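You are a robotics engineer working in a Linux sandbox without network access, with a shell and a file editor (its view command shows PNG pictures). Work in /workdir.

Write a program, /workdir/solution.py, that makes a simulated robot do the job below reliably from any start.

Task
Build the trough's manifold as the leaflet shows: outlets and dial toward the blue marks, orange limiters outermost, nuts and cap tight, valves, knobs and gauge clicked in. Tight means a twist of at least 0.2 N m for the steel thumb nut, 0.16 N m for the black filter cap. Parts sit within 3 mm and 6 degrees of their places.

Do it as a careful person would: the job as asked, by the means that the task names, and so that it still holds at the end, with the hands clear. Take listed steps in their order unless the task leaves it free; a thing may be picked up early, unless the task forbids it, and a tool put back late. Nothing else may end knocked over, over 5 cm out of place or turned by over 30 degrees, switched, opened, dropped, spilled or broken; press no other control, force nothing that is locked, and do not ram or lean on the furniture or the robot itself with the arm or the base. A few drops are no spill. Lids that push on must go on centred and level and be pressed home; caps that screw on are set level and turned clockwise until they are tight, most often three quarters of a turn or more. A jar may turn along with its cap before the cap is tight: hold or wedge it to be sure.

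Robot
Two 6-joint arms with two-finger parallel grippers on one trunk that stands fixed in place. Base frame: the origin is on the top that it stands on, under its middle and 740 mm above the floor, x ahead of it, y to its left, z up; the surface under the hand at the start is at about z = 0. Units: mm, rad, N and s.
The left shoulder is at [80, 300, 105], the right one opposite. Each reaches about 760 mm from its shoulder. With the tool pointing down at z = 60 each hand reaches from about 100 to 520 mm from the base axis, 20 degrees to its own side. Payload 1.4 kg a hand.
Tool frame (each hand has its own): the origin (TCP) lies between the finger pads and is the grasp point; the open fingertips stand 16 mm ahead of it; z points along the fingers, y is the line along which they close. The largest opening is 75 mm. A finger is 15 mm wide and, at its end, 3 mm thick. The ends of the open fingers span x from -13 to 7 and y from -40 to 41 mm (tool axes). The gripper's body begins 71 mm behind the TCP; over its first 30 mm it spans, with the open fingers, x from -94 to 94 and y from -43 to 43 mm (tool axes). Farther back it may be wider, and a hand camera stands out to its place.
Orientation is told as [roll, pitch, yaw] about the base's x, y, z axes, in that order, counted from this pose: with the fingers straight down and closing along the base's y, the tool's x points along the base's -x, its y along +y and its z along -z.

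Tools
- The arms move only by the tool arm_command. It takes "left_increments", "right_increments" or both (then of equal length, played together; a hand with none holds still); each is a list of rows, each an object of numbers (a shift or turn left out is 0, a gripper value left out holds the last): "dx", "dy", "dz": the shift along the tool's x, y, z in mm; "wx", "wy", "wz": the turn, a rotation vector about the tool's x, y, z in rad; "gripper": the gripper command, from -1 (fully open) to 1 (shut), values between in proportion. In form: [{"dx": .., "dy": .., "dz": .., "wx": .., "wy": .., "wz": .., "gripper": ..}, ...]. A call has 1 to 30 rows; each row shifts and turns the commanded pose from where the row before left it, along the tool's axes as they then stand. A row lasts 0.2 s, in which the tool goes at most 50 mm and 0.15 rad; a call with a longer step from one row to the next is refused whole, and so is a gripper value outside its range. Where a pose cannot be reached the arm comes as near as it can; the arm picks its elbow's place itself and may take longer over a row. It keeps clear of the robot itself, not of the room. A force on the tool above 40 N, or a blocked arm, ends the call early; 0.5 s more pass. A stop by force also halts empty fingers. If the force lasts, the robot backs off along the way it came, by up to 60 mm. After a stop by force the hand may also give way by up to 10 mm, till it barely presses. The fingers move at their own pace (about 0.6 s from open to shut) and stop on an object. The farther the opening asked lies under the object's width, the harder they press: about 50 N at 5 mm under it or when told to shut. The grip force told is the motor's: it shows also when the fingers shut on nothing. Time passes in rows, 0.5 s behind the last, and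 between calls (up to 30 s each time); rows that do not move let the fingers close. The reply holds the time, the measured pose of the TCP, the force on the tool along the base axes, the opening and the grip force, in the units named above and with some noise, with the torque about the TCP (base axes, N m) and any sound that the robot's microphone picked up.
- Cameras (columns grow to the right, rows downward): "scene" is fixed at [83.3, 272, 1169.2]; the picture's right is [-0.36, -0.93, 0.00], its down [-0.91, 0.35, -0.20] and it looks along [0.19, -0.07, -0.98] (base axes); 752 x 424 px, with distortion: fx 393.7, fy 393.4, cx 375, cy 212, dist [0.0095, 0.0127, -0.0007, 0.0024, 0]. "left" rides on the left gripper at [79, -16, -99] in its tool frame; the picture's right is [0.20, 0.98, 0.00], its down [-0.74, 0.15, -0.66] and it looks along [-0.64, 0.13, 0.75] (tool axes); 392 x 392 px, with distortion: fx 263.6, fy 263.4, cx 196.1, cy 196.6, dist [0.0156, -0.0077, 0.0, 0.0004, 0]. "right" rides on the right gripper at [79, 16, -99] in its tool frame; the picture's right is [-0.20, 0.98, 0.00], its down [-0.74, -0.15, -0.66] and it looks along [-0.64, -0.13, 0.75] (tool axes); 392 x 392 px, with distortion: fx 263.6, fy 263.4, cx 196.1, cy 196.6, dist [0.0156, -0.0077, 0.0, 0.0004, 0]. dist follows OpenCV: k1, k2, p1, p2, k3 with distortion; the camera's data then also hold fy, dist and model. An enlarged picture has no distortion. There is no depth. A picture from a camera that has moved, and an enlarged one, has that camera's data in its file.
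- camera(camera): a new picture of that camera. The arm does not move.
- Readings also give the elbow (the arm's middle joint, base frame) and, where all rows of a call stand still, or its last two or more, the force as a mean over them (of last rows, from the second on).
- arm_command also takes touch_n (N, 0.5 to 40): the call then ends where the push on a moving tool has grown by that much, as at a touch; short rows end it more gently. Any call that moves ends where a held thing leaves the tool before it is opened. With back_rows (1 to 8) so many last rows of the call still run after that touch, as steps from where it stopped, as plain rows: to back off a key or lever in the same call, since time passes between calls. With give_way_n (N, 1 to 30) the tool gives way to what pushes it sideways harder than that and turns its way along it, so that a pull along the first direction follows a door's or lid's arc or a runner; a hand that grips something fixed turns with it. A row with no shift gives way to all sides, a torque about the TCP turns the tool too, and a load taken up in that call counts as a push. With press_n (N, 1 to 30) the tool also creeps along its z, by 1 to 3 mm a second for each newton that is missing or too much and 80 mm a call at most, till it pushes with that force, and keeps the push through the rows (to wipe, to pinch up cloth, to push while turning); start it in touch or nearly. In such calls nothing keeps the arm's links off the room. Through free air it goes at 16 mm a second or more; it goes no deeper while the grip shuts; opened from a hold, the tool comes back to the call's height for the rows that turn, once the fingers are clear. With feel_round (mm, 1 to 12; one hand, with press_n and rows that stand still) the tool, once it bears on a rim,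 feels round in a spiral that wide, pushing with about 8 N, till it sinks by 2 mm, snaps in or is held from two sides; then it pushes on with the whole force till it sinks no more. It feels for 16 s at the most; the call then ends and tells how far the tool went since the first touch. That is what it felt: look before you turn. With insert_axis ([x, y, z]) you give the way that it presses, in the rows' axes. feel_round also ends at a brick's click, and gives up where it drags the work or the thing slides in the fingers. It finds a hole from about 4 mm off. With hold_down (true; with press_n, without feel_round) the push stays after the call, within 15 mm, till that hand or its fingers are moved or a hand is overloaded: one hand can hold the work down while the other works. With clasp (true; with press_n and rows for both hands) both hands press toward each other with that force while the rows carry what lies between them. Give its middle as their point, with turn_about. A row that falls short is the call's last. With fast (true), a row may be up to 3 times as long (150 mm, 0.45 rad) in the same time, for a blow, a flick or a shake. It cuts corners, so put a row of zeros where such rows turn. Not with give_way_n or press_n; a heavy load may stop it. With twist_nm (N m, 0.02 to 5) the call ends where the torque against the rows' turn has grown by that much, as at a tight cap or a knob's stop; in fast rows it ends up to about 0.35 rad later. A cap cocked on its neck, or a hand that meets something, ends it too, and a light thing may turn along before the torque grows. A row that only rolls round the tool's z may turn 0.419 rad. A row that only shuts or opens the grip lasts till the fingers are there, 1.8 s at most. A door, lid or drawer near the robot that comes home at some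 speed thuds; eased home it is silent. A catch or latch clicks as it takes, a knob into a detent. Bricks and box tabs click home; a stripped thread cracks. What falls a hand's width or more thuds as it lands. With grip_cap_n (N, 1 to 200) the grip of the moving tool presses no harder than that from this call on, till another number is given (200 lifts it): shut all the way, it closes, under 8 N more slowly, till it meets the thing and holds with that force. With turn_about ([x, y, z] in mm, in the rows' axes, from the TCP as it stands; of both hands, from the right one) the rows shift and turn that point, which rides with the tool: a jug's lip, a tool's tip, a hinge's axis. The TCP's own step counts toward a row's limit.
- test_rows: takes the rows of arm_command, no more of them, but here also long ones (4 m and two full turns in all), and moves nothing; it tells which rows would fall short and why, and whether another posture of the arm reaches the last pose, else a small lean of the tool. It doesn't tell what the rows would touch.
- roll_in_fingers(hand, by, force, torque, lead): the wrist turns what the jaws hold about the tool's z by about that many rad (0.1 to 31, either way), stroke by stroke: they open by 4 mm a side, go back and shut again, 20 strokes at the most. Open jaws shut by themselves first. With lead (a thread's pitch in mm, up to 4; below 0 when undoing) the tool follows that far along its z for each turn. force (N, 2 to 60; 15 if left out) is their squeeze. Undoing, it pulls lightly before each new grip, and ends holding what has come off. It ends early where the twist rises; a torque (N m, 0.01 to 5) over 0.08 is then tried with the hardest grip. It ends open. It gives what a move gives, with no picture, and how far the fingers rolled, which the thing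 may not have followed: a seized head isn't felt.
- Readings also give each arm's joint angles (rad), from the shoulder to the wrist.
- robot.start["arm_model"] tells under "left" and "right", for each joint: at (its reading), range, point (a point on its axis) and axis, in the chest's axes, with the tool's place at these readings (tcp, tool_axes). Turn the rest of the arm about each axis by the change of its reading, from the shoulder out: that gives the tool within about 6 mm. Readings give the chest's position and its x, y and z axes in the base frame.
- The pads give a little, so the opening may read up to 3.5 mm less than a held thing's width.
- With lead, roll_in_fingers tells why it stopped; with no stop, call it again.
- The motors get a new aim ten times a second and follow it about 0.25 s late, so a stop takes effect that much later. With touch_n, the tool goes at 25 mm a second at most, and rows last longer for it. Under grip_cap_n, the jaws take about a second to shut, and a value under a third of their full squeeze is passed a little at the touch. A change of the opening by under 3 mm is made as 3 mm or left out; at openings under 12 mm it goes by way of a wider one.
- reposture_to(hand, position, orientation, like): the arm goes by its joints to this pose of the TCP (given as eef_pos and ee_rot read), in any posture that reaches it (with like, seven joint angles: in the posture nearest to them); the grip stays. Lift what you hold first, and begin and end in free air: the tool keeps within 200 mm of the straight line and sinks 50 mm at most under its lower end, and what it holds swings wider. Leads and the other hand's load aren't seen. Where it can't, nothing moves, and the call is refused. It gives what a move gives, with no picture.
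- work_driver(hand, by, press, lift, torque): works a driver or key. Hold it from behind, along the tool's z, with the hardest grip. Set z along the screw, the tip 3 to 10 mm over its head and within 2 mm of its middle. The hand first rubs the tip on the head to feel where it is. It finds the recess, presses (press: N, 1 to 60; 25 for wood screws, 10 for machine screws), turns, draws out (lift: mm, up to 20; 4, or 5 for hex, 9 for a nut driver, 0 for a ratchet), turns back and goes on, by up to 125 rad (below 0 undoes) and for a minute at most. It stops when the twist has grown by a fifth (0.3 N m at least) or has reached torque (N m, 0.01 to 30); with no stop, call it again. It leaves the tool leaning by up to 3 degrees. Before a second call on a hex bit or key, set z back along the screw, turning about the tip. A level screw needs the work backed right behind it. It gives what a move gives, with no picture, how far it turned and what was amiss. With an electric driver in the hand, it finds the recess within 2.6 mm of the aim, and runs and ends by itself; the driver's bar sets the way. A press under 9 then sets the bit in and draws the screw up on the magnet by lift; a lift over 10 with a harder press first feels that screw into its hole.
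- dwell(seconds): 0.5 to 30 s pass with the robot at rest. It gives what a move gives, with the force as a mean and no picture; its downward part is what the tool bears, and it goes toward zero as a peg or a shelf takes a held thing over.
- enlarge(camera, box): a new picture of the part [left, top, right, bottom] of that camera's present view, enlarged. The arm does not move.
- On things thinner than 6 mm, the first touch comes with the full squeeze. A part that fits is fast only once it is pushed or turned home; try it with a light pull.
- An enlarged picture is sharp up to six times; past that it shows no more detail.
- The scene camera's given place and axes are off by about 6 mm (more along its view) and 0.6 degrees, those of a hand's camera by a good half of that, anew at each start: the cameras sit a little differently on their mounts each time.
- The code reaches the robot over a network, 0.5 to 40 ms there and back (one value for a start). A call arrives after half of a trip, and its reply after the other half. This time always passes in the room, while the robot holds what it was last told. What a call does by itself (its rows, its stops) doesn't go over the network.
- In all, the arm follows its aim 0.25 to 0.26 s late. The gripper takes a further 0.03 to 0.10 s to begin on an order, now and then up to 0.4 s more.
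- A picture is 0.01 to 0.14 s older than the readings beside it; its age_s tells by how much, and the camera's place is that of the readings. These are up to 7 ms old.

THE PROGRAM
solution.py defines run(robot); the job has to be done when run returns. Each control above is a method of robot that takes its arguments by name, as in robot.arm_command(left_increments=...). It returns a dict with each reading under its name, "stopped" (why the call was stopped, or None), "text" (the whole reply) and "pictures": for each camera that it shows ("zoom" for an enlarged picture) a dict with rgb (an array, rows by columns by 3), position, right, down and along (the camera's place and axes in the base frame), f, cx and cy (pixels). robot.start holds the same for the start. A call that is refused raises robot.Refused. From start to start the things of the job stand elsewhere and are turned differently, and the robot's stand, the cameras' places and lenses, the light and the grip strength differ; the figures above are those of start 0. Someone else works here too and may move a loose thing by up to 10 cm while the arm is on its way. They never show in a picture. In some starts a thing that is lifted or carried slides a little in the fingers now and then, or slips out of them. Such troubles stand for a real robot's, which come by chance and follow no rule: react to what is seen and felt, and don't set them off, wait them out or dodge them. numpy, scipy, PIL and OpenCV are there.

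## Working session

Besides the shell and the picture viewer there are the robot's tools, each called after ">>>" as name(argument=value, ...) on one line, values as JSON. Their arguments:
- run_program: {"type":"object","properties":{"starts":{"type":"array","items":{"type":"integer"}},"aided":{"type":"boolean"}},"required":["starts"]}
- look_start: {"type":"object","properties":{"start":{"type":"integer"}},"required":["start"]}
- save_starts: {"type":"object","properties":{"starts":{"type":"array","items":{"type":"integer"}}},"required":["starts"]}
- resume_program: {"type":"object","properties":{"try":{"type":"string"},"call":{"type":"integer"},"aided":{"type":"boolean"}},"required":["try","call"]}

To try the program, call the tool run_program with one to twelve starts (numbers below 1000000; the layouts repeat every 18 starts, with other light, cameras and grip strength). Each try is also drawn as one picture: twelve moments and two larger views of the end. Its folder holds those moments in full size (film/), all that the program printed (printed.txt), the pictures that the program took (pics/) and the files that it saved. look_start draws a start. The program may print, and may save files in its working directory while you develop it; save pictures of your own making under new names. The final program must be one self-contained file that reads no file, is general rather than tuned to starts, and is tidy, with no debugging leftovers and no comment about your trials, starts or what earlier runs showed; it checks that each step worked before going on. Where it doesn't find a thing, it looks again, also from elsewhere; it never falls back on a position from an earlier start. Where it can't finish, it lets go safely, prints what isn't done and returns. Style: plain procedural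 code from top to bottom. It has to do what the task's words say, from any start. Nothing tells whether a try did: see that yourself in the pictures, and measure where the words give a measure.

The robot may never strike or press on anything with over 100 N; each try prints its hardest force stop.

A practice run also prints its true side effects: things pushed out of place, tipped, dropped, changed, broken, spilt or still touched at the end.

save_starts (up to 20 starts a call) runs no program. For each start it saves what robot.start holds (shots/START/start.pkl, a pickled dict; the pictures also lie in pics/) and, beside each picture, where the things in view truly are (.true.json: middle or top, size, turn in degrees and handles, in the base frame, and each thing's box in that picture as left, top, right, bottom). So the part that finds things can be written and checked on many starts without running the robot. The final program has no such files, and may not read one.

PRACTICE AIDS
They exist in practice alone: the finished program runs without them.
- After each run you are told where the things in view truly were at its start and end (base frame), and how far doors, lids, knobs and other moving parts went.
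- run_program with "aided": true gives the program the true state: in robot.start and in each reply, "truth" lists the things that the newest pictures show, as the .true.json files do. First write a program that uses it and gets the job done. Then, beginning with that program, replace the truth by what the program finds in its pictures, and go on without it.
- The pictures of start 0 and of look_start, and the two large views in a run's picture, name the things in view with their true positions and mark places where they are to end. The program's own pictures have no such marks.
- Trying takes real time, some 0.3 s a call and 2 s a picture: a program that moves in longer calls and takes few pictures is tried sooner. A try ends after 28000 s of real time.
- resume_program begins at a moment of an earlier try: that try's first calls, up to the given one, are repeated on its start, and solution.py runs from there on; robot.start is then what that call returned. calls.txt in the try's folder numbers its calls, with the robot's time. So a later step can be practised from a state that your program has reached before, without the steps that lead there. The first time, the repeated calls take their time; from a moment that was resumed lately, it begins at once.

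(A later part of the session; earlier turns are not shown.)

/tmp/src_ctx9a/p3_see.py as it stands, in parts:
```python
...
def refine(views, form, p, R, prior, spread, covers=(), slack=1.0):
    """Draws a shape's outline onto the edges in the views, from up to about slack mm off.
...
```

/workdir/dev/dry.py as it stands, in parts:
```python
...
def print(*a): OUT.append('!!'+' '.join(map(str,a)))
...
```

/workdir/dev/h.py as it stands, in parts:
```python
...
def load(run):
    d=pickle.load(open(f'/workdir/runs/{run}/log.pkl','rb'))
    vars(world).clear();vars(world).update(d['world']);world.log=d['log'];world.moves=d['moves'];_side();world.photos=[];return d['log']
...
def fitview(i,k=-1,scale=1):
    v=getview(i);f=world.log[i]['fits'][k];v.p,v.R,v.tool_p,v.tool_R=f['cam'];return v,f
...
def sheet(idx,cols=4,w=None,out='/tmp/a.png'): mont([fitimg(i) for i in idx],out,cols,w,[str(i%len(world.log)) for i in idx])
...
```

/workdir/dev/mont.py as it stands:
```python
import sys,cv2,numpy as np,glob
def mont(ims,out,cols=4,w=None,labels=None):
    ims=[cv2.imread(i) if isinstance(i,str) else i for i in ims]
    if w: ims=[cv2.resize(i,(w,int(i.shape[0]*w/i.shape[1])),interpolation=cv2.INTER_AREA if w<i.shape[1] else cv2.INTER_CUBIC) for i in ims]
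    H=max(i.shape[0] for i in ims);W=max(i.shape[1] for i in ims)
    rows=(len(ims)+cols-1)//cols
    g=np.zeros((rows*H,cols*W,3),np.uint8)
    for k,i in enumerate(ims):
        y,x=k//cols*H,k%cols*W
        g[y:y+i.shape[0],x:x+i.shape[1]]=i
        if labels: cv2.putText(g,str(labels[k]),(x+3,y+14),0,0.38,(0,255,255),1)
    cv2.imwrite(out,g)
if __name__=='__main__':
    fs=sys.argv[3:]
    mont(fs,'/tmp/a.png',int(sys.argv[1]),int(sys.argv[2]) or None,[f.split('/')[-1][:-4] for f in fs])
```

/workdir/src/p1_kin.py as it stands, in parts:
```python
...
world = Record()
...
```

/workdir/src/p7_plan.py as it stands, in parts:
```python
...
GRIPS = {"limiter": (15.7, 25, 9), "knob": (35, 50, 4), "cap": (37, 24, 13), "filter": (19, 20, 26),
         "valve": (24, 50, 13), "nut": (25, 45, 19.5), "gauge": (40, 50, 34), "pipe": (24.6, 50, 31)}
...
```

View /tmp/a.png

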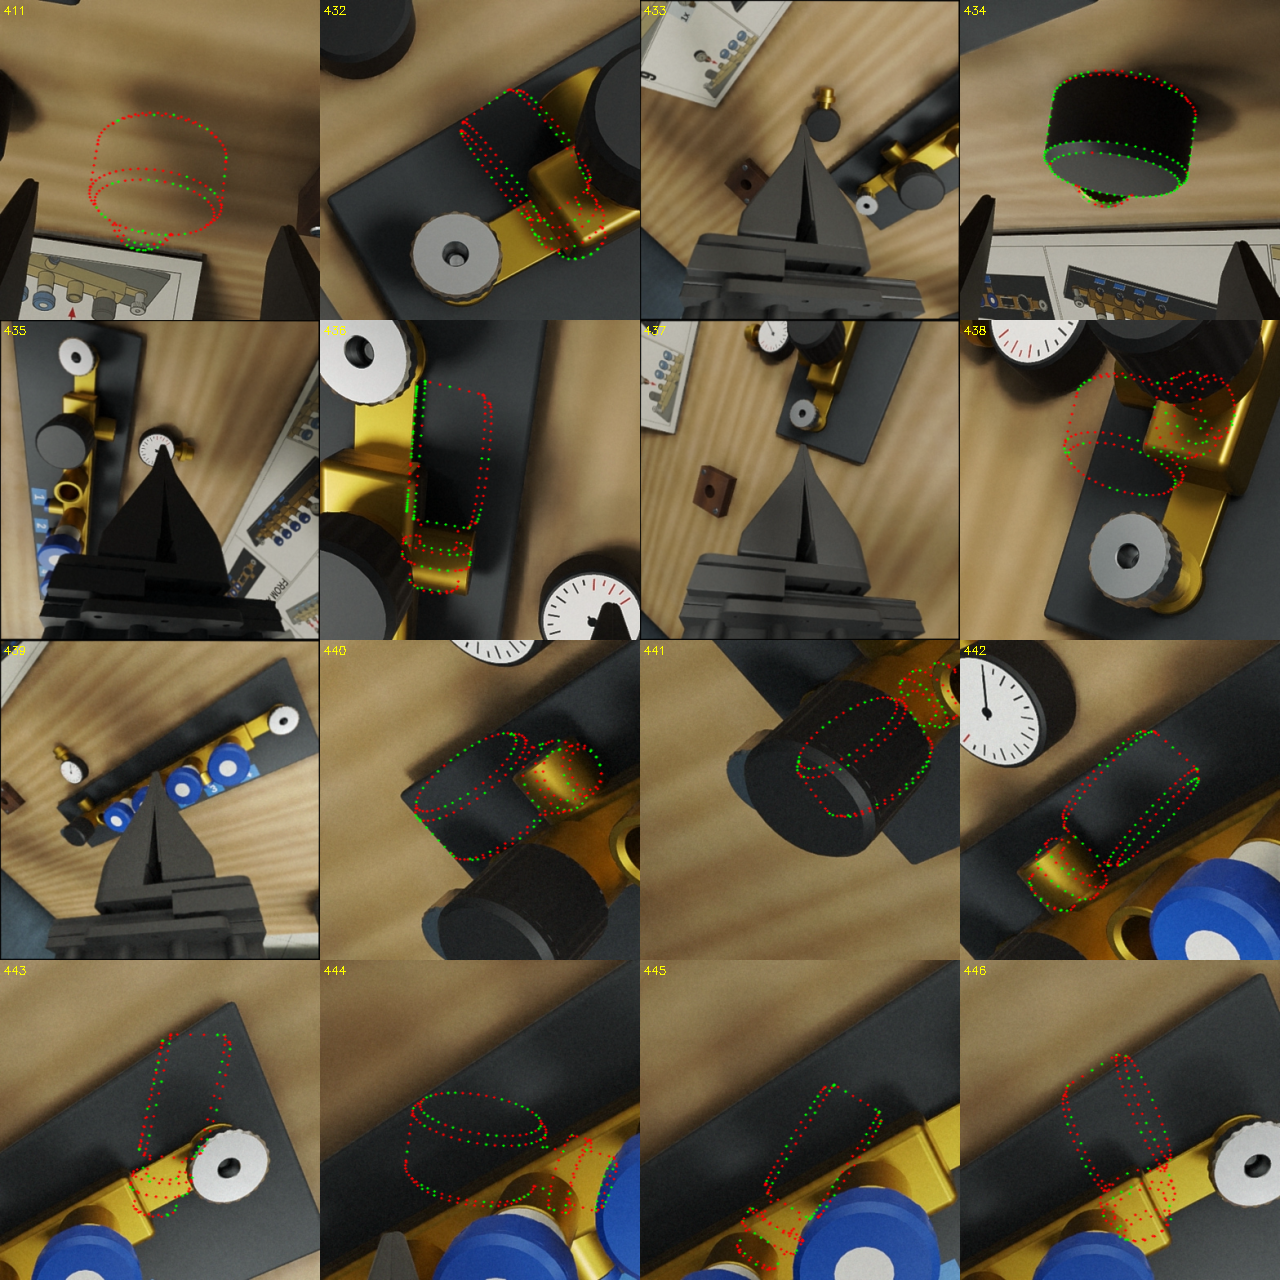

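```bash
cd /workdir && python dev/tr.py 037_start71 2 8; echo; python dev/tr.py 037_start33 1; python dev/tr.py 037_start33 5 7;  python dev/tr.py 037_start26 4; python dev/tr.py 037_start61 17
```

```text
== 02nut 664.8 nut left 2.0 [428.2 227.2 7.3] 77 77 19 19 664.8; ~ #201see nut [3.1 -3.1 3.3] 0.78 0.63 117; ~ down [0.4 -0.2 -0.2]; g33.6 #202h[-1.3,-2.8,1.4]67,0.76 h ~ #218found nut [140.9 -19.1 7.3] 77 [(0, 4), (0, 8), (77, 6), (0, 8), (77, 7)]; nut left 2.4 [140.9 -19.1 7.3] 77 0 32 45 748.2; ~ #219see nut [-2.8 -1.6 1.1] 0.67 0.24 96; ~ down [0.7 -0.7 -0.1]; g23.4 #220h[-0.0,-1.5,-0.8]16,0.68 ~ h #222s[-2.9,1.4,2.5]0.84,66 !! Setback: a pose is out of reach @ 789.5 pic 223; h ~ #238found nut [141.5 -22.3 7.2] 77 [(0, 8), (77, 8), (77, 7)]; nut left 2.3 [141.5 -22.3 7.2] 77 0 32 45 848.6; ~ #239see nut [-2.2 -0.9 1.3] 0.69 0.2 97; ~ down [0.3 -0.7 0.2]; g24.0 #240h[0.2,-1.4,-0.7]22,0.71 !! Setback: a pose is out of reach @ 879.3 pic 241; h ~ #262found nut [141.4 -22.5 7.3] 77 [(77, 7), (77, 7)]; nut left 2.2 [141.4 -22.5 7.3] 77 0 32 45 924.9; ~ #263see nut [-2.1 -2.3 1.3] 0.68 0.23 97; ~ ~ down [-0. -0. 1.]; g23.4 h halted stopped in row 6 (left hand): the held thing left the tool; the commanded pose is now the measured one [] [-1.31, 1.14, 0.47, 1.27, -0.74, 1.91]; !! Setback: stopped in row 6 (left hand): the held thing left the tool; the commanded pose is now the measured one @ 977.2 pic 265; #276found nut [355.9 -334.1 7.6] 77 [(77, 6)]; nut right 1.8 [355.9 -334.1 7.6] 78 77 43 43 1008.8; ~ #277see nut [-0.6 -1. -1.2] 0.81 0.67 130; ~ down [-3.8 -1.7 -3.4]; g24.0 h h ~ #290found nut [241.6 -556.9 7.4] 77 [(77, 8), (77, 8)]; nut right 2.1 [241.6 -556.9 7.4] 77 0 27 50 1082.8; ~ #291see nut [-0.1 3.2 -0.3] 0.72 0.15 108; ~ down [0.2 0.3 1.2]; g23.7 h ~ h #294s[-1.3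,-1.2,3.2]0.78,104 ~ h s ~ entry [5.5]; depth [11.6]; aside [-0.6 0.3]; screw nut right 18; ~ s #298see nut [0.5 -0.4 -1.8] 0.79 0.83 142; stands [0.1 -0.1 -0.8] 10.7 0.1 -0.4; ~ down [-0.1 -0. -0.1]; idle [0.2 -1.3 -0.4]; g23.7 idle [1.6 -1.2 0.7]; g23.7 idle [0.5 -1.4 1.2]; g23.7 ~ idle [0.1 -0.7 0.7]; g23.4 idle [-0.4 -0.1 0.1]; g23.4 idle [0.4 0.3 1.3]; g23.4 ~ idle [2. 0.1 1.6]; g23.7 idle [1.7 -0.4 0.9]; g24.0 ~ idle [0.6 -1. 0.2]; g23.7 idle [0.8 0.4 1.]; g23.7 idle [1.5 -0.3 1.9]; g23.4 idle [1.1 -1. 0.4]; g23.4 ~ idle [0. -1.6 -0.8]; g23.7 idle [1. -0.3 1.8]; g23.7 idle [0.8 -0.8 0.1]; g23.7 ~ idle [-0.3 -0.5 -0.5]; g24.0 idle [1.7 -0.2 1.5]; g24.0 idle [0.7 -0.5 0.9]; g23.7 idle [0.7 -0. 1.6]; g23.7 T12/24 T32/44 ~ idle [1.4 0.1 0.7]; g23.7 T18/26 T50/45 T28/43 #299s[2.0,-1.4,0.4]0.83,138 #300see nut [-0.5 -0.9 -0.8] 0.76 0.76 128; stands [-0.3 -0.1 0.8] 5.3 0.2 -0.7; 
== 03filter 1445.5 filter left 3.0 [336. 308.8 0.] 0 0 0 0 1445.5; ~ #301see filter [1.5 -4.9 2.8] 0.83 0.8 103; ~ down [0.5 0.9 -0.4]; g17.9 h ~ h #304s[0.2,-3.5,5.1]0.7,96 ~ h s entry [4.5]; depth [18.7]; aside [-0.7 2.7]; #307s[0.2,0.3,-0.5]0.57,93 #308see filter [-1.2 -3.4 4.3] 0.69 0.76 70; stands [-0.9 -0.7 -1.8] 24.2 0.2 -1.0; 
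== 04cap 1490.6 cap left 2.9 [188.3 171.8 0.] 0 0 0 0 1490.6; ~ #309see cap [2.8 -3.8 2.4] 0.87 0.96 141; ~ down [0.6 0.4 1.2]; g36.2 h ~ h #312s[-0.2,-3.0,3.6]0.67,83 ~ h s ~ ~ entry [2.5]; stir; entry [7.2]; aside [0.3 3.2]; screw cap left 31; ~ #315s[-4.4,-3.7,3.4]0.77,97 #316see cap [1.4 -0.2 -1.6] 0.83 0.98 135; stands [0.4 0.3 0.3] 49.0 0.2 -0.9; ~ down [0.1 -1.7 1.]; idle [0.3 -0. -0.]; g36.2 idle [-0.8 1. -1.]; g36.2 idle [0.2 0.4 -0.7]; g36.2 idle [-1.3 1. -0.]; g35.8 idle [-0.6 1.1 -0.9]; g35.8 T27/23 idle [-0.7 0.1 -0.5]; g35.8 T36/48 T42/54 #317s[-5.4,-3.6,3.2]0.68,69 #318see cap [1. -0.1 -1.1] 0.84 0.98 136; stands [0.3 0.3 0.1] 44.3 0.2 -0.9; 
== 05limiter 1677.8 limiter right 2.2 [547. -386. 0.] 0 0 10 10 1677.8; ~ #319see limiter [0. -0.2 -1.8] 0.95 0.88 153; ~ down [-0.4 -0.5 -0.8]; g14.4 h ~ h s ~ h s ~ entry [3.5]; stir; entry [3.5]; aside [-0.5 -0.6]; h s ~ h s entry [3.4]; stir; entry [3.5]; aside [0.2 -0.3]; h s ~ h s ~ entry [2.8]; stir; entry [3.5]; aside [0.6 -0.6]; h s ~ h s ~ entry [2.9]; stir; entry [3.1]; aside [-2.8 -0.5]; h s ~ h s ~ ~ entry [3.6]; stir; entry [3.6]; aside [-0.5 0.7]; h s ~ h s ~ entry [3.2]; stir; entry [3.2]; aside [-1.5 -0.6]; !! Setback: the limiter does not go in @ 1876.9 pic 345; h ~ #351found limiter [546.7 -385.7 0.] 0 [(0, 10), (0, 11), (0, 11), (0, 9)]; limiter right 2.2 [546.7 -385.7 0.] 0 0 10 10 1908.8; ~ #352see limiter [0.1 0.3 -1.9] 0.96 0.87 156; ~ ~ down [-0.7 0.3 0.4]; g14.4 h ~ h #355s[-0.7,-1.5,1.0]0.87,244 ~ h s ~ ~ entry [6.4]; aside [-0. -1.1]; #358s[-1.6,-0.9,1.7]0.88,212 #359see limiter [0.4 0.1 -1.1] 0.81 0.39 112; stands [0.4 0.1 -1.1] 24.9 0.2 -1.1; 
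== 06limiter 1972.2 limiter right 2.8 [410.6 -187.3 0.] 0 0 0 0 1972.2; ~ #360see limiter [-0.1 0.5 -1.2] 0.9 0.74 138; ~ down [1. -0.9 1.4]; g14.4 h ~ h s ~ h s entry [5.9]; aside [-0.4 -1.3]; s #367see limiter [0.6 -1.4 -1.2] 0.74 0.37 74; stands [0.4 -0.3 1.3] 27.3 0.3 -0.7; 
== 07limiter 2016.4 limiter right 2.2 [560.4 -268.2 0.] 0 0 10 10 2016.4; ~ #368see limiter [-0.1 -0.2 -1.3] 0.95 0.81 155; ~ down [0.2 -0.5 5.2]; g14.4 h ~ h s ~ h s entry [3.4]; stir; entry [3.6]; aside [-0.6 -0.5]; h s ~ h s entry [3.7]; stir; entry [3.6]; aside [-0.3 -1.9]; h s ~ h s ~ entry [3.7]; stir; entry [3.7]; aside [1.7 -1.7]; h s ~ h s ~ entry [2.8]; stir; entry [3.6]; aside [-1.1 -1.9]; h s ~ h s ~ entry [2.1]; stir; entry [3.5]; aside [0.5 -0.2]; h s ~ h s ~ entry [3.5]; stir; entry [3.7]; aside [0.9 -1.9]; !! Setback: the limiter does not go in @ 2195.5 pic 394; h ~ #400found limiter [559.1 -269.2 0.] 0 [(0, 9), (0, 11), (0, 11), (0, 11)]; limiter right 2.0 [559.1 -269.2 0.] 0 0 10 10 2226.4; ~ #401see limiter [0.4 1.4 -1.7] 0.95 0.79 154; ~ down [-0.8 0.5 -0.6]; g14.4 h ~ h s ~ h s entry [8.9]; aside [-0.5 -1.2]; #407s[0.5,-1.7,1.1]0.9,205 #408see limiter [1.2 1.6 5.1] 0.36 0.95 48; stands [0.9 1.6 7.9] 33.9 1.6 -0.5; #409stuck? [-0.5 -2.2 -7.7] 10 0.48 0.84 60; #410s[-1.5,-0.5,0.2]0.88,204 #411see limiter [-0.1 0.1 0.] 0.46 0.19 23; stands [0. 0.1 -0.2] 25.8 0.5 -0.8; #412stuck? [-3. 2.1 -5.] 9 0.41 0.51 42; !! Setback: the limiter does not sit in its place @ 2283.7 pic 413; #462s[-2.0,0.6,2.3]0.81,192 #463see limiter [-0.7 0.1 -1.] 0.81 0.53 106; stands [-0.7 0.2 -0.3] 25.7 0.6 -0.9; 
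== 08limiter 2489.1 limiter right 1.7 [133. -255. 0.] 0 0 20 20 2489.1; ~ #464see limiter [-0.1 0.6 0.5] 0.94 0.95 138; ~ down [-0. -0.6 0.]; g14.4 h ~ h s ~ #468h[3.4,0.9,-1.1]125,0.78 s entry [6.1]; aside [-0.7 2.3]; s #471see limiter [0.3 -0.8 -1.4] 0.81 0.55 107; stands [0.4 -0.5 0.1] 26.1 0.2 -0.7;


== 01nut 313.9 nut left 3.0 [322.2 655.2 7.4] 77 0 42 35 313.9; ~ #202see nut [-2.8 1.5 0.7] 0.77 0.84 105; ~ down [-0.4 -0.9 0.9]; g23.8 h ~ h #205s[-2.2,-1.8,0.4]0.72,73 ~ h s entry [6.2]; depth [11.5]; aside [-1.2 -1.4]; screw nut left 25; ~ s #209see nut [0.3 -0.5 0.7] 0.75 0.84 134; stands [0.4 -0.2 0.2] 11.7 0.1 -0.1; ~ down [0.9 0.7 0.4]; idle [0.1 1.4 1.2]; g23.2 idle [-0.6 0.4 1.2]; g23.8 idle [1.5 1.6 1.1]; g24.0 ~ idle [0.3 0.8 0.1]; g23.5 idle [-0.2 -0.2 0.8]; g24.0 idle [-1.6 -0.4 0.4]; g23.8 idle [0.3 0.5 0.9]; g23.5 idle [-0.3 0.2 0.4]; g23.8 idle [-0.5 -0.4 -0.1]; g24.0 idle [-0.1 0.1 0.1]; g23.5 idle [1.6 0.6 0.7]; g23.8 idle [-1.5 -1.2 -0.1]; g24.0 idle [1.4 0.1 0.7]; g23.5 T35/33 idle [-0.1 -1.4 -0.4]; g23.5 T34/41 T18/23 T38/45 #210s[-1.6,-1.8,3.8]0.8,69 #211see nut [1.9 0.7 -3.3] 0.81 0.9 125; stands [0.4 0.3 0.1] 5.5 0.6 0.1;

== 05limiter 1295.0 limiter left 2.8 [242.4 130.4 0.] 0 0 0 0 1295.0; ~ #267see limiter [0.5 -0.5 -0.] 0.93 0.79 141; ~ down [0.1 -0.2 -0.2]; g14.5 h ~ h #270s[-0.9,-0.8,1.7]0.85,153 ~ h s ~ entry [8.1]; aside [-1.4 -0.3]; #273s[-1.3,-0.8,2.0]0.87,190 #274see limiter [-0.3 1. -1.4] 0.79 0.31 82; stands [-0.1 0.3 0.5] 26.5 0.4 0.1; 
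== 06limiter 1339.9 limiter left 2.8 [299.7 24.8 0.] 0 0 0 0 1339.9; ~ #275see limiter [1.3 -0.6 -0.5] 0.94 0.88 140; ~ down [0.4 1.3 1.2]; g14.2 #276h[-0.1,2.4,0.1]18,0.87 ~ h #278s[-1.0,-1.3,2.2]0.88,197 ~ h s ~ entry [7.6]; aside [-1.4 0.3]; #281s[-2.2,-0.8,2.3]0.89,221 #282see limiter [0.4 0.8 -1.5] 0.78 0.43 79; stands [0.1 0.2 0.2] 26.2 0.2 0.2; 
== 07limiter 1387.8 limiter left 2.2 [205.4 -183. 0.] 0 0 10 10 1387.8; ~ #283see limiter [-0.6 0.2 -1.7] 0.95 0.93 150; ~ ~ down [-0.6 -0. 0.6]; g14.5 h ~ h #286s[-1.8,-1.1,1.7]0.84,181 ~ h s ~ entry [5.3]; aside [-0.5 -0.2]; #289s[-1.5,-0.5,1.9]0.88,211 #290see limiter [-0.7 0.1 11.6] 0.29 0.81 48; stands [-0.6 -0.1 11.] 37.0 0.5 0.2; #291stuck? [-0.5 1.6 -2.7] 5 0.47 0.85 66; #292s[-2.5,-1.9,0.8]0.85,173 #293see limiter [-0.3 0.6 -0.1] 0.93 0.96 101; stands [-0.3 0.6 0.6] 26.6 0.4 0.2;

== 04cap 1109.1 cap left 3.0 [392.4 619.1 0.] 0 0 0 0 1109.1; ~ #241see cap [4.2 -1.1 -0.7] 0.05 0.0 9; !! Setback: the cap is not where it had been @ 1116.8 pic 242; #247found cap [434. 559.3 0.] 0 [(90, 11), (90, 11), (90, 11), (0, 12)]; cap left 2.9 [434. 559.3 0.] 0 0 0 0 1132.9; ~ #248see cap [-0.7 -1.5 1.3] 0.86 0.92 141; ~ down [0.7 0.4 2.8]; g35.9 #249h[1.5,1.0,0.4]8,0.89 ~ h #251s[0.3,1.7,1.4]0.62,85 ~ h #253s[-0.2,-0.5,0.1]0.73,41 entry [2.4]; stir; entry [5.]; aside [0.9 -1.3]; screw cap left 31; ~ #254s[-1.8,-0.1,3.8]0.74,76 #255see cap [1.3 0.3 -3.5] 0.91 0.98 157; stands [0.3 0.1 -1.2] 47.5 0.3 0.5; ~ down [0.9 0.2 1.3]; idle [0.3 1.1 0.5]; g36.1 idle [1.1 0.6 0.8]; g36.2 idle [-0.3 0.1 1.2]; g35.9 idle [0.9 0.2 1.2]; g35.8 idle [0.5 -0.1 0.8]; g36.0 T20/18 idle [-0. -0.6 1.]; g36.0 T28/35 T22/35 #256s[-2.4,-0.0,4.0]0.8,82 #257see cap [1.4 0.1 -3.3] 0.92 0.99 158; stands [0.3 -0. -0.9] 43.1 0.3 0.5;

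== 17gauge 2205.7 gauge left 2.7 [64.1 108.3 11.7] 91 90 14 15 2205.7; ~ #367see gauge [1.6 -1.2 -0.1] 0.85 0.94 161; ~ down [0.3 0.7 -0.1]; g38.8 #368h[-0.4,0.6,-1.2]4,0.74 h ~ #375found gauge [138.1 -32.9 11.8] 90 [(90, 14), (90, 14)]; gauge left 2.9 [138.1 -32.9 11.8] 91 0 41 50 2272.6; ~ #376see gauge [0.2 0.8 -0.7] 0.79 0.38 97; ~ down [0.3 -0.5 0.4]; g38.8 #377h[-4.3,-0.6,3.8]13,0.6 ~ #378h[1.5,-0.9,-1.1]12,0.66 #379s[3.1,1.0,3.1]0.77,93 ~ #380h[5.1,-0.5,-5.0]20,0.67 s ~ ~ entry [6.6]; aside [1.4 -0.9]; #382s[3.3,-1.4,1.8]0.8,117 #383see gauge [0.6 1.2 -3.1] 0.72 0.73 89; stands [0.4 0.5 -0.2] 45.8 1.0 -100.9; dial 0.29 1.06; !! Setback: the gauge's face was not seen @ 2338.4 pic 385; #385s[2.7,-2.0,1.2]0.79,166 #386see gauge [0.1 1.3 -1.6] 0.7 0.63 90; stands [-0.4 0.6 0.3] 46.0 1.1 -100.5; dial 0.45 1.06; ~ #388s[1.2,-0.9,2.3]0.83,141 #389see gauge [1.3 0.1 -2.7] 0.74 0.83 99; stands [0.2 0.2 -0.8] 45.2 0.8 -99.9; gauge left -0.18 -0.15 -1.39 -1.387 -1.398; ~ down [-0.3 0.7 0.1]; g19.2 heard: snap; pressed 20 True 0.6; #390s[2.2,1.5,1.8]0.8,112 #391see gauge [0.4 -1. -2.] 0.76 0.77 98; stands [0.3 -0.2 -0.4] 44.9 1.1 -179.5; #392s[1.0,-1.6,1.8]0.75,104 #393see gauge [1.5 -0.6 -2.1] 0.71 0.51 111; stands [0.1 -0.5 -0.5] 44.4 0.8 179.2; dial 0.74 1.67;
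```

```bash
cd /workdir && export OMP_NUM_THREADS=1 OPENBLAS_NUM_THREADS=1 && cat > /tmp/v.py <<'E'
exec(open('/workdir/dev/h.py').read())
load('037_start71')
sheet([319,320,323,324,325,326,353,356,369,372,373,374,405,407,408,409],4,320)
E
python /tmp/v.py; grep -n "held" runs/037_start71/trace.txt | sed -n '15,60p' | cut -c1-130
```

```text
222:  halted stopped in row 6 (left hand): the held thing left the tool; the commanded pose is now the measured one [] [-1.31, 1.1
223:!! Setback: stopped in row 6 (left hand): the held thing left the tool; the commanded pose is now the measured one @ 977.2 pic
231:#278  held [ 0.8 -1.1 -1. ] [12. 11. 21.] 0.85 143 24.0
232:#279  held [-0.1 -0.1  0.2] [-1. -1. -2.] 0.82 137 24.0
241:#292  held [ 0.2 -0.4 -0.2] [18.  3. 21.] 0.78 99 23.7
243:#293#293  held [ 0.4  0.1 -0.1] [-1.  7. -1.] 0.68 87 23.7
246:#295  held [0.1 0.4 0. ] [-7.  3. -8.] 0.72 90 23.7
375:#302  held [-0.8  0.1  0.1] [-18.   5.  -0.] 0.87 90 17.9
377:#303  held [ 0.2 -0.  -0.1] [-1.  2. -0.] 0.86 90 17.9
380:#305  held [-0.3 -0.   0.6] [ 3.  3. -0.] 0.86 89 17.9
395:#310  held [-0.7 -0.8  0.1] [-5. -6. -0.] 0.88 116 36.2
397:#311  held [ 0.1 -0.1 -0.1] [3. 1. 0.] 0.86 113 36.2
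400:#313  held [ 0.1 -0.  -0.1] [1. 1. 0.] 0.84 110 36.2
459:#320  held [-0.4 -0.9 -0.2] [  5. -16.   1.] 0.91 109 14.4
461:#321  held [ 0.1 -0.  -0.1] [5. 4. 1.] 0.94 114 14.4
464:#323  held [-0.1 -0.   0. ] [ 0. -1.  0.] 0.92 111 14.4
471:#325  held [ 0.  0. -0.] [-2. -0. -0.] 0.92 113 14.4
474:#327  held [-0. -0.  0.] [2. 0. 0.] 0.92 110 14.4
480:#329  held [-0.  0. -0.] [-1. -0. -0.] 0.92 110 14.4
483:#331  held [-0. -0.  0.] [1. 0. 0.] 0.93 112 14.4
490:#333  held [ 0.  0. -0.] [-1. -0. -0.] 0.91 109 14.4
493:#335  held [-0. -0.  0.] [0. 0. 0.] 0.94 112 14.4
500:#337  held [ 0.  0. -0.] [-0. -0. -0.] 0.93 111 14.4
503:#339  held [-0. -0.  0.] [ 0. -0.  0.] 0.93 111 14.4
511:#341  held [-0.  0.  0.] [-1.  0. -0.] 0.91 109 14.4
514:#343  held [ 0. -0. -0.] [ 2. -0.  0.] 0.94 112 14.4
522:#345  held [-0.2 -0.   0.1] [-1. -4. -0.] 0.91 109 14.4
532:#353  held [-0.5  0.2 -0.6] [  5. -16.   1.] 0.92 108 14.4
534:#354  held [ 0.2 -0.  -0.1] [2. 5. 0.] 0.95 112 14.4
537:#356  held [-0. -0.  0.] [ 0. -2.  0.] 0.93 110 14.4
553:#361  held [-0.8 -0.5  0.5] [  8. -21.   0.] 0.88 94 14.4
555:#362  held [ 0. -0. -0.] [3. 1. 0.] 0.84 91 14.4
558:#364  held [ 0.6  0.1 -0.9] [ 2. -4.  0.] 0.88 97 14.4
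572:#369  held [-0.3 -0.4 -0.2] [ 33. -22.   6.] 0.9 102 14.4
574:#370  held [ 0.  -0.  -0.1] [ 0. -1.  0.] 0.89 100 14.4
577:#372  held [ 0.1  0.1 -0.1] [-3.  2. -1.] 0.88 99 14.4
583:#374  held [-0.   0.1  0. ] [-6.  1. -1.] 0.91 102 14.4
586:#376  held [-0. -0.  0.] [-1.  0. -0.] 0.9 101 14.4
592:#378  held [-0. -0.  0.] [-1. -0. -0.] 0.88 98 14.4
595:#380  held [ 0.   0.  -0.1] [-2. -1. -0.] 0.89 101 14.4
602:#382  held [-0.  -0.   0.1] [1. 0. 0.] 0.88 98 14.4
605:#384  held [ 0.1  0.1 -0.1] [-4.  1. -1.] 0.87 100 14.4
612:#386  held [-0. -0. -0.] [ 0. -1.  0.] 0.87 99 14.4
615:#388  held [ 0. -0.  0.] [2. 1. 0.] 0.88 100 14.4
622:#390  held [-0.1 -0.   0. ] [ 0. -0.  0.] 0.88 98 14.4
625:#392  held [ 0.1  0.1 -0.1] [-3.  1. -1.] 0.87 99 14.4
```

View /tmp/a.png

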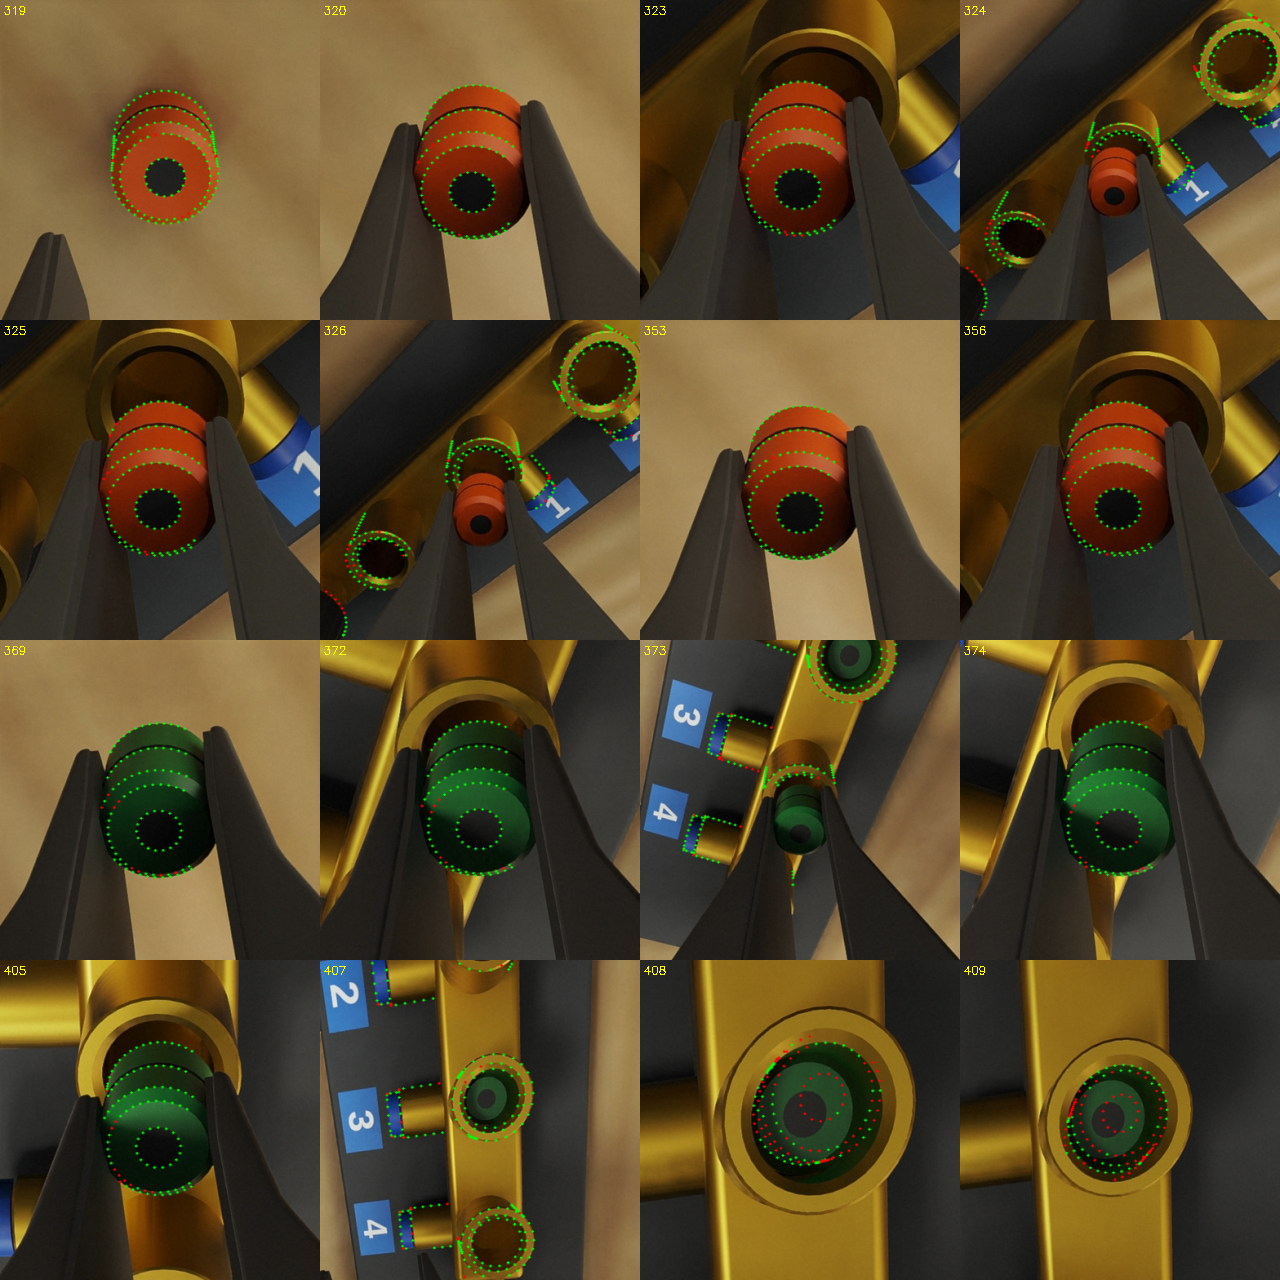

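```bash
cd /workdir && export OMP_NUM_THREADS=1 OPENBLAS_NUM_THREADS=1 && cat > /tmp/v.py <<'E'
exec(open('/workdir/dev/h.py').read())
load('037_start71')
for i in [322,324,326,328,330,355,357,363,365,371,373,375,404,406]:
    v,f=fitview(i); e=world.log[i]
    fit=f['fit']
    g=refine([v],f['form'],fit.p,fit.R,(fit.p,fit.R),[6,6,6,.1,.1,.1],f['covers'],1.0)
    k,hp,hR=e['held']
    ax=v.tool_R@hR[:,2]
    print(i,k,'site axis',g.R[:,2]*1000,'held axis',ax*1000,'rel',(ax-g.R[:,2])[:2]*1000,'foot in tool',hp,'share',round(g.share,2), 'foot-site',v.tool_p+v.tool_R@hp-fit.p)
for m in world.moves:
    if 1700<m['t']<1745 or 2020<m['t']<2032: print(m['t'],m['right_eef_pos'],m['right_grip_width'],m['right_contact_force'],((m['aims'][1]-m['reads'][1])*1000).round(),m['reads'][1])
E
python /tmp/v.py
```

```text
322 limiter site axis [-14.41   1.78 999.89] held axis [ -6.89  -0.21 999.98] rel [ 7.52 -1.99] foot in tool [-0.88  0.28 20.21] share 0.86 foot-site [-6.42  4.39 43.66]
324 limiter site axis [-11.77   0.01 999.93] held axis [-24.76 -13.46 999.6 ] rel [-12.99 -13.47] foot in tool [-0.93  0.26 20.26] share 0.83 foot-site [0.39 2.   6.39]
326 limiter site axis [-12.08   1.48 999.93] held axis [  6.98  12.19 999.9 ] rel [19.06 10.71] foot in tool [-0.91  0.3  20.22] share 0.84 foot-site [-0.86  0.9  14.67]
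328 limiter site axis [-12.87   2.16 999.91] held axis [-22.11 -22.5  999.5 ] rel [ -9.24 -24.66] foot in tool [-0.92  0.25 20.25] share 0.85 foot-site [0.92 0.87 8.61]
330 limiter site axis [-11.78   1.12 999.93] held axis [  4.16  13.31 999.9 ] rel [15.94 12.19] foot in tool [-0.93  0.27 20.25] share 0.86 foot-site [ 0.49  0.11 14.53]
355 limiter site axis [-14.15   1.33 999.9 ] held axis [ -8.86   6.92 999.94] rel [5.29 5.59] foot in tool [-2.09  0.3  23.19] share 0.87 foot-site [-6.76  5.22 42.21]
357 limiter site axis [-11.66   0.87 999.93] held axis [-21.25 -16.29 999.64] rel [ -9.59 -17.16] foot in tool [-2.13  0.3  23.21] share 0.85 foot-site [1.25 2.26 6.74]
363 limiter site axis [ -5.19   0.59 999.99] held axis [  6.17   1.67 999.98] rel [11.36  1.08] foot in tool [-0.96  0.09 22.58] share 0.87 foot-site [ 0.03 -0.59 46.05]
365 limiter site axis [ -5.78  -1.47 999.98] held axis [-21.12  -4.46 999.77] rel [-15.34  -2.98] foot in tool [-0.41  0.2  21.69] share 0.87 foot-site [0.53 0.73 8.21]
371 limiter site axis [ -3.03  -2.5  999.99] held axis [   1.54    1.05 1000.  ] rel [4.56 3.54] foot in tool [-2.89  0.08 19.98] share 0.85 foot-site [ 3.28 -8.05 42.49]
373 limiter site axis [ -3.49  -2.14 999.99] held axis [-24.96 -13.04 999.6 ] rel [-21.47 -10.9 ] foot in tool [-2.78  0.14 19.89] share 0.86 foot-site [0.1  0.71 6.86]
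375 limiter site axis [ -3.28  -1.   999.99] held axis [  8.33  -2.6  999.96] rel [11.61 -1.6 ] foot in tool [-2.78  0.2  19.92] share 0.87 foot-site [-0.38  0.41 14.19]
404 limiter site axis [ -7.7   -0.43 999.97] held axis [  5.03   3.25 999.98] rel [12.73  3.68] foot in tool [-2.33  0.23 25.86] share 0.87 foot-site [ 0.76 -6.93 43.86]
406 limiter site axis [ -9.11   0.94 999.96] held axis [-25.51 -11.44 999.61] rel [-16.4  -12.38] foot in tool [-2.27  0.23 25.85] share 0.85 foot-site [0.31 0.34 6.93]
1701.2 [542.4, -383.6, 50.3] 14.4 [-6.1, 2.2, -2.5] [  3.  -1. -21.  13.  -1.   1.] [-0.31  0.96  0.76  1.47 -0.16  1.77]
1702.3 [543.8, -383.0, 52.2] 14.4 [-1.8, 0.3, -0.7] [  2.  -1. -14.  12.   0.   0.] [-0.31  0.96  0.75  1.48 -0.16  1.77]
1706.6 [430.4, -176.8, 86.4] 14.4 [5.4, 1.6, 1.4] [  663.  -270.   286.   -20.   188. -1781.] [0.31 0.72 1.01 1.46 0.   0.11]
1710.7 [337.5, -26.1, 126.6] 14.4 [1.2, 0.9, 0.3] [  2. -14.   4.   6.   1. -13.] [ 0.97  0.46  1.29  1.43  0.19 -1.66]
1711.6 [336.3, -25.7, 128.5] 14.4 [2.7, 3.8, 2.0] [ -0. -16.   5.   9.  -0. -13.] [ 0.97  0.45  1.3   1.43  0.19 -1.66]
1714.5 [335.3, -28.5, 130.2] 14.4 [1.0, 1.7, -0.2] [ 0.  5. -9.  2. -2.  1.] [ 0.97  0.44  1.31  1.44  0.19 -1.67]
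1715.7 [335.3, -28.5, 130.0] 14.4 [0.5, 0.1, -0.1] [-0. -1. -1. -1. -1. -0.] [ 0.97  0.45  1.3   1.44  0.19 -1.67]
1717.9 [340.7, -32.3, 91.1] 14.4 [1.4, 3.4, 0.4] [ -3. -18.  16. -18.   8.  -6.] [ 0.95  0.43  1.48  1.26  0.19 -1.7 ]
1720.8 [340.7, -30.4, 92.0] 14.4 [0.2, -0.1, 1.6] [-5. -3. -1.  3. -5. -3.] [ 0.96  0.43  1.48  1.25  0.2  -1.7 ]
1723.0 [341.6, -32.0, 92.4] 14.4 [-0.2, -0.5, -2.2] [-4. -3. -1.  3. -7. -0.] [ 0.96  0.43  1.48  1.25  0.2  -1.7 ]
1725.9 [341.5, -31.6, 92.9] 14.4 [0.2, 0.3, 0.5] [1. 0. 1. 1. 1. 1.] [ 0.95  0.42  1.48  1.25  0.19 -1.7 ]
1727.4 [341.4, -32.5, 82.4] 14.4 [-3.6, -3.3, 0.4] [ 1. 21.  2. -2.  0. -2.] [ 0.95  0.46  1.48  1.26  0.19 -1.7 ]
1728.3 [341.3, -32.2, 82.6] 14.4 [-2.6, -2.3, 2.0] [ 0. 26.  8. -8. -0. -1.] [ 0.95  0.46  1.47  1.26  0.19 -1.7 ]
1733.8 [339.8, -31.1, 83.0] 14.4 [2.4, 2.2, 2.8] [ -9.  23.   0.   1. -15. -12.] [ 0.96  0.46  1.47  1.27  0.19 -1.69]
1739.3 [340.6, -32.4, 82.6] 14.4 [-3.4, -1.8, 0.1] [ -5.  26.  -6.   5. -14. -10.] [ 0.95  0.46  1.47  1.26  0.19 -1.69]
1740.3 [340.8, -32.3, 82.9] 14.4 [-1.1, -0.2, 2.1] [ -5.  18.   1.  -1. -16. -12.] [ 0.95  0.46  1.47  1.27  0.19 -1.69]
1741.2 [340.7, -32.4, 82.7] 14.4 [-3.2, -3.2, 1.6] [ -5.  26.   3.  -4. -14. -11.] [ 0.95  0.46  1.47  1.27  0.19 -1.69]
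1742.6 [340.8, -33.0, 101.3] 14.4 [-0.5, 0.8, -2.9] [  1. -12.  -6.   2.   0.   2.] [ 0.95  0.46  1.4   1.34  0.19 -1.7 ]
1744.3 [341.5, -32.9, 93.3] 14.4 [2.5, 4.8, 1.8] [-0. -8.  9. -9.  8. -3.] [ 0.95  0.42  1.49  1.25  0.19 -1.7 ]
2022.8 [564.9, -268.2, 63.5] 31.4 [3.6, 0.3, 0.1] [ 0.  0. -2.  1.  1.  1.] [-0.07  0.87  0.87  1.33 -0.16  1.83]
2024.1 [564.8, -268.2, 63.3] 31.4 [2.5, 0.2, 1.1] [ 0.  1. -3.  2.  0.  0.] [-0.07  0.87  0.88  1.32 -0.16  1.83]
2025.7 [561.9, -268.0, 33.4] 31.4 [-3.8, 0.5, -0.6] [ 0. 21.  1. -0.  2.  1.] [-0.07  0.93  0.88  1.32 -0.16  1.83]
2028.6 [561.5, -266.9, 31.0] 31.4 [-1.2, -0.4, -0.1] [-2. -2.  8. -6.  2. -2.] [-0.07  0.94  0.87  1.33 -0.16  1.83]
2030.2 [560.4, -267.2, 23.9] 31.4 [-4.4, 0.2, -0.3] [ 1. 21. -6.  6.  3.  1.] [-0.07  0.95  0.88  1.32 -0.16  1.83]
2031.1 [560.2, -267.1, 23.2] 31.4 [-0.1, -0.2, 0.8] [ 1. 24. -6.  5.  3.  1.] [-0.07  0.95  0.88  1.32 -0.16  1.83]
```

```bash
cd /workdir && export OMP_NUM_THREADS=1 OPENBLAS_NUM_THREADS=1 && cat > /tmp/v.py <<'E'
exec(open('/workdir/dev/h.py').read())
import re,collections
rows=collections.defaultdict(list)
for run in sorted(glob.glob('/workdir/runs/03[67]_*')):
    run=run.split('/')[-1]
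    try: load(run)
    except Exception: continue
    last=None;out=[]
    for i,e in enumerate(world.log):
        h=e['held']
        if h and last is None:
            k,p,R=h
            # height of fingertips along the part's axis
            tip=((np.array([0,0,16.])-p)@R)[2]
            ms=[m for m in world.moves if m['t']<=e['t']]
            n=e['arm']
            j=max(j for j in range(1,len(ms)) if ms[j-1][n+'_grip_width']-ms[j][n+'_grip_width']>4)
            dz=ms[j][n+'_eef_pos'][2]-ms[j-1][n+'_eef_pos'][2]
            if k in('limiter','knob','cap','filter'):
                rows[k].append((tip-GRIPS[k][2],dz,ms[j]['reads'][n=='right'][2]))
                out.append(f'{k[0]}{tip-GRIPS[k][2]:.1f}/{dz:.1f}')
        last=h
    print(run,' '.join(out))
for k,r in rows.items():
    r=np.array(r);print(k,len(r),r.mean(0),r.std(0),r.min(0),r.max(0))
E
python /tmp/v.py
```

```text
036_start36 f0.3/-0.1 c-1.6/-2.9 l-3.2/-2.4 l-0.5/-0.1 l-0.6/-0.1 l-0.9/-2.0 k-3.4/-0.3 k0.1/0.4 k0.9/0.3 k1.8/-0.6
036_start39 
036_start40 f-2.2/-1.6 c0.1/-0.3 l0.2/-0.3 l7.0/8.6 l-0.3/-0.4 l-1.0/-0.2 l-4.6/-1.4 l-1.2/-1.2 k-1.6/-1.1 k-1.8/-0.7 k-0.3/-3.1 k2.1/-0.1
036_start41 
036_start44 f-1.8/-0.2 c-1.4/-2.0 l-1.2/-1.2 l-1.3/-0.8 l2.6/0.0 l-0.4/-1.1 l0.2/-0.7
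036_start46 f-1.6/-1.5 c-2.0/-1.1 l3.4/-0.1 l0.2/-0.3 l-0.6/-1.2 l0.7/0.9 l-0.5/-0.7 k-4.4/-3.5 k-0.6/0.0 k-0.1/0.1 k-4.0/-4.3
036_start48 f-1.0/-0.8 c0.5/-1.2 l-4.0/-1.2 l-6.0/-0.8 l0.9/-1.1 l-0.5/0.0 k-0.3/0.0 k-3.2/-0.9 k0.7/-0.5 k0.2/-1.0
036_start49 
036_start50 f0.7/0.0 c-2.7/-2.7 l-0.7/-0.8 l-0.3/0.4 l1.4/-3.0 l-1.8/-0.9 l-0.6/0.1
036_start52 f-1.5/-0.6 c-2.8/-1.7 l-1.4/-1.1 l-1.6/-0.9 l-1.4/-0.5 l-0.8/0.0 k-1.4/-0.1 k-1.0/-0.7 k-0.3/0.0 k1.6/-1.1
036_start53 
036_start74 f-0.8/-1.4 c-3.8/-1.8 l-0.8/0.1 l0.1/-0.4 l-4.8/-5.7 l3.0/2.3 k-2.5/-2.8 k-0.6/-1.3 k-0.6/-0.1 k2.6/0.1
037_start26 f-1.1/0.0 c-2.9/-0.1 l-3.8/-2.2 l-3.5/-1.5 l1.1/-0.2 l0.1/-1.3 l0.3/-0.5 k-3.2/-0.5 k-0.4/-0.3 k1.4/0.3 k-0.9/-0.5
037_start27 f-1.6/-0.1 c-3.4/-3.2 l0.5/0.1 l0.0/-1.4 l3.6/0.0 l-0.6/0.0 k-2.3/-2.3 k-2.1/0.2 k1.7/-1.1 k-1.2/0.4
037_start31 f-1.1/0.1 c0.4/0.0 l-1.0/-1.1 l-3.4/-0.5 l-5.4/-3.9 l-1.6/-0.8 l0.2/-0.8 k0.3/-0.1 k1.7/0.0 k1.7/-0.4 k-0.5/-0.8 k2.2/-3.4
037_start33 f2.7/-1.9 c-0.6/0.0 l-1.1/-1.3 l-2.5/-1.3 l-0.3/-0.6 l3.0/-0.4 l-3.1/-1.1 k0.3/-0.3 k-0.3/-0.1 k1.4/-2.6 k4.0/-1.0
037_start42 f-5.4/-7.8 c-2.2/0.2 l-0.2/-0.3 l-2.4/-0.3 l-3.3/-3.1 l-0.2/-0.8 k-3.0/-0.2 k-1.4/-0.1 k-0.2/0.1 k0.4/-0.1
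037_start47 f4.6/0.0 c-2.7/-2.4 l-0.2/-0.7 l-1.1/-0.3 l-0.0/1.4 l-1.1/-0.4 k-3.2/-2.1 k-3.1/-1.0 k-0.3/-0.2 k-3.5/0.1
037_start59 f-2.4/-0.6 c-0.9/-0.1 l1.3/-0.2 l-0.1/0.0 l-0.7/0.1 l1.2/-2.0 l-0.9/-1.5 l-1.4/-1.9 k-2.1/-1.2 k-3.0/-0.3 k-1.3/0.1 k-1.1/-0.5
037_start61 f3.1/0.3 c-1.3/-0.4 l-0.2/-0.3 l-0.9/-0.5 l0.3/0.1 l0.7/0.1 k-0.5/-0.4 k-0.8/-1.2 k-0.1/-0.4 k-0.9/-1.1
037_start68 f0.2/0.0 c-1.1/-1.3 l-4.1/0.1 l-2.2/-1.5 l1.2/-2.5 l-0.7/-0.2 l-1.3/-0.3 k-0.4/-0.2 k-1.3/0.1 k-1.1/-0.1 k-0.5/-0.4
037_start71 f-1.1/-1.4 c-1.2/0.0 l-4.5/-6.1 l-0.9/-1.4 l-2.9/-1.5 l-4.3/-0.3 l1.8/0.3 l2.1/-0.1 k1.7/0.0 k0.2/0.0 k-0.4/-0.7 k-0.8/0.4
filter 18 [-0.57 -0.98  1.55] [2.22 1.79 0.54] [-5.44 -7.8   0.73] [4.59 0.3  2.47]
cap 18 [-1.65 -1.17  1.51] [1.24 1.11 0.51] [-3.8  -3.2   0.73] [0.53 0.2  2.54]
limiter 85 [-0.75 -0.72  1.56] [2.11 1.58 0.6 ] [-6.01 -6.1   0.52] [7.01 8.6  2.53]
knob 65 [-0.6  -0.66  1.45] [1.72 1.01 0.59] [-4.39 -4.3   0.61] [3.98 0.4  2.55]
```

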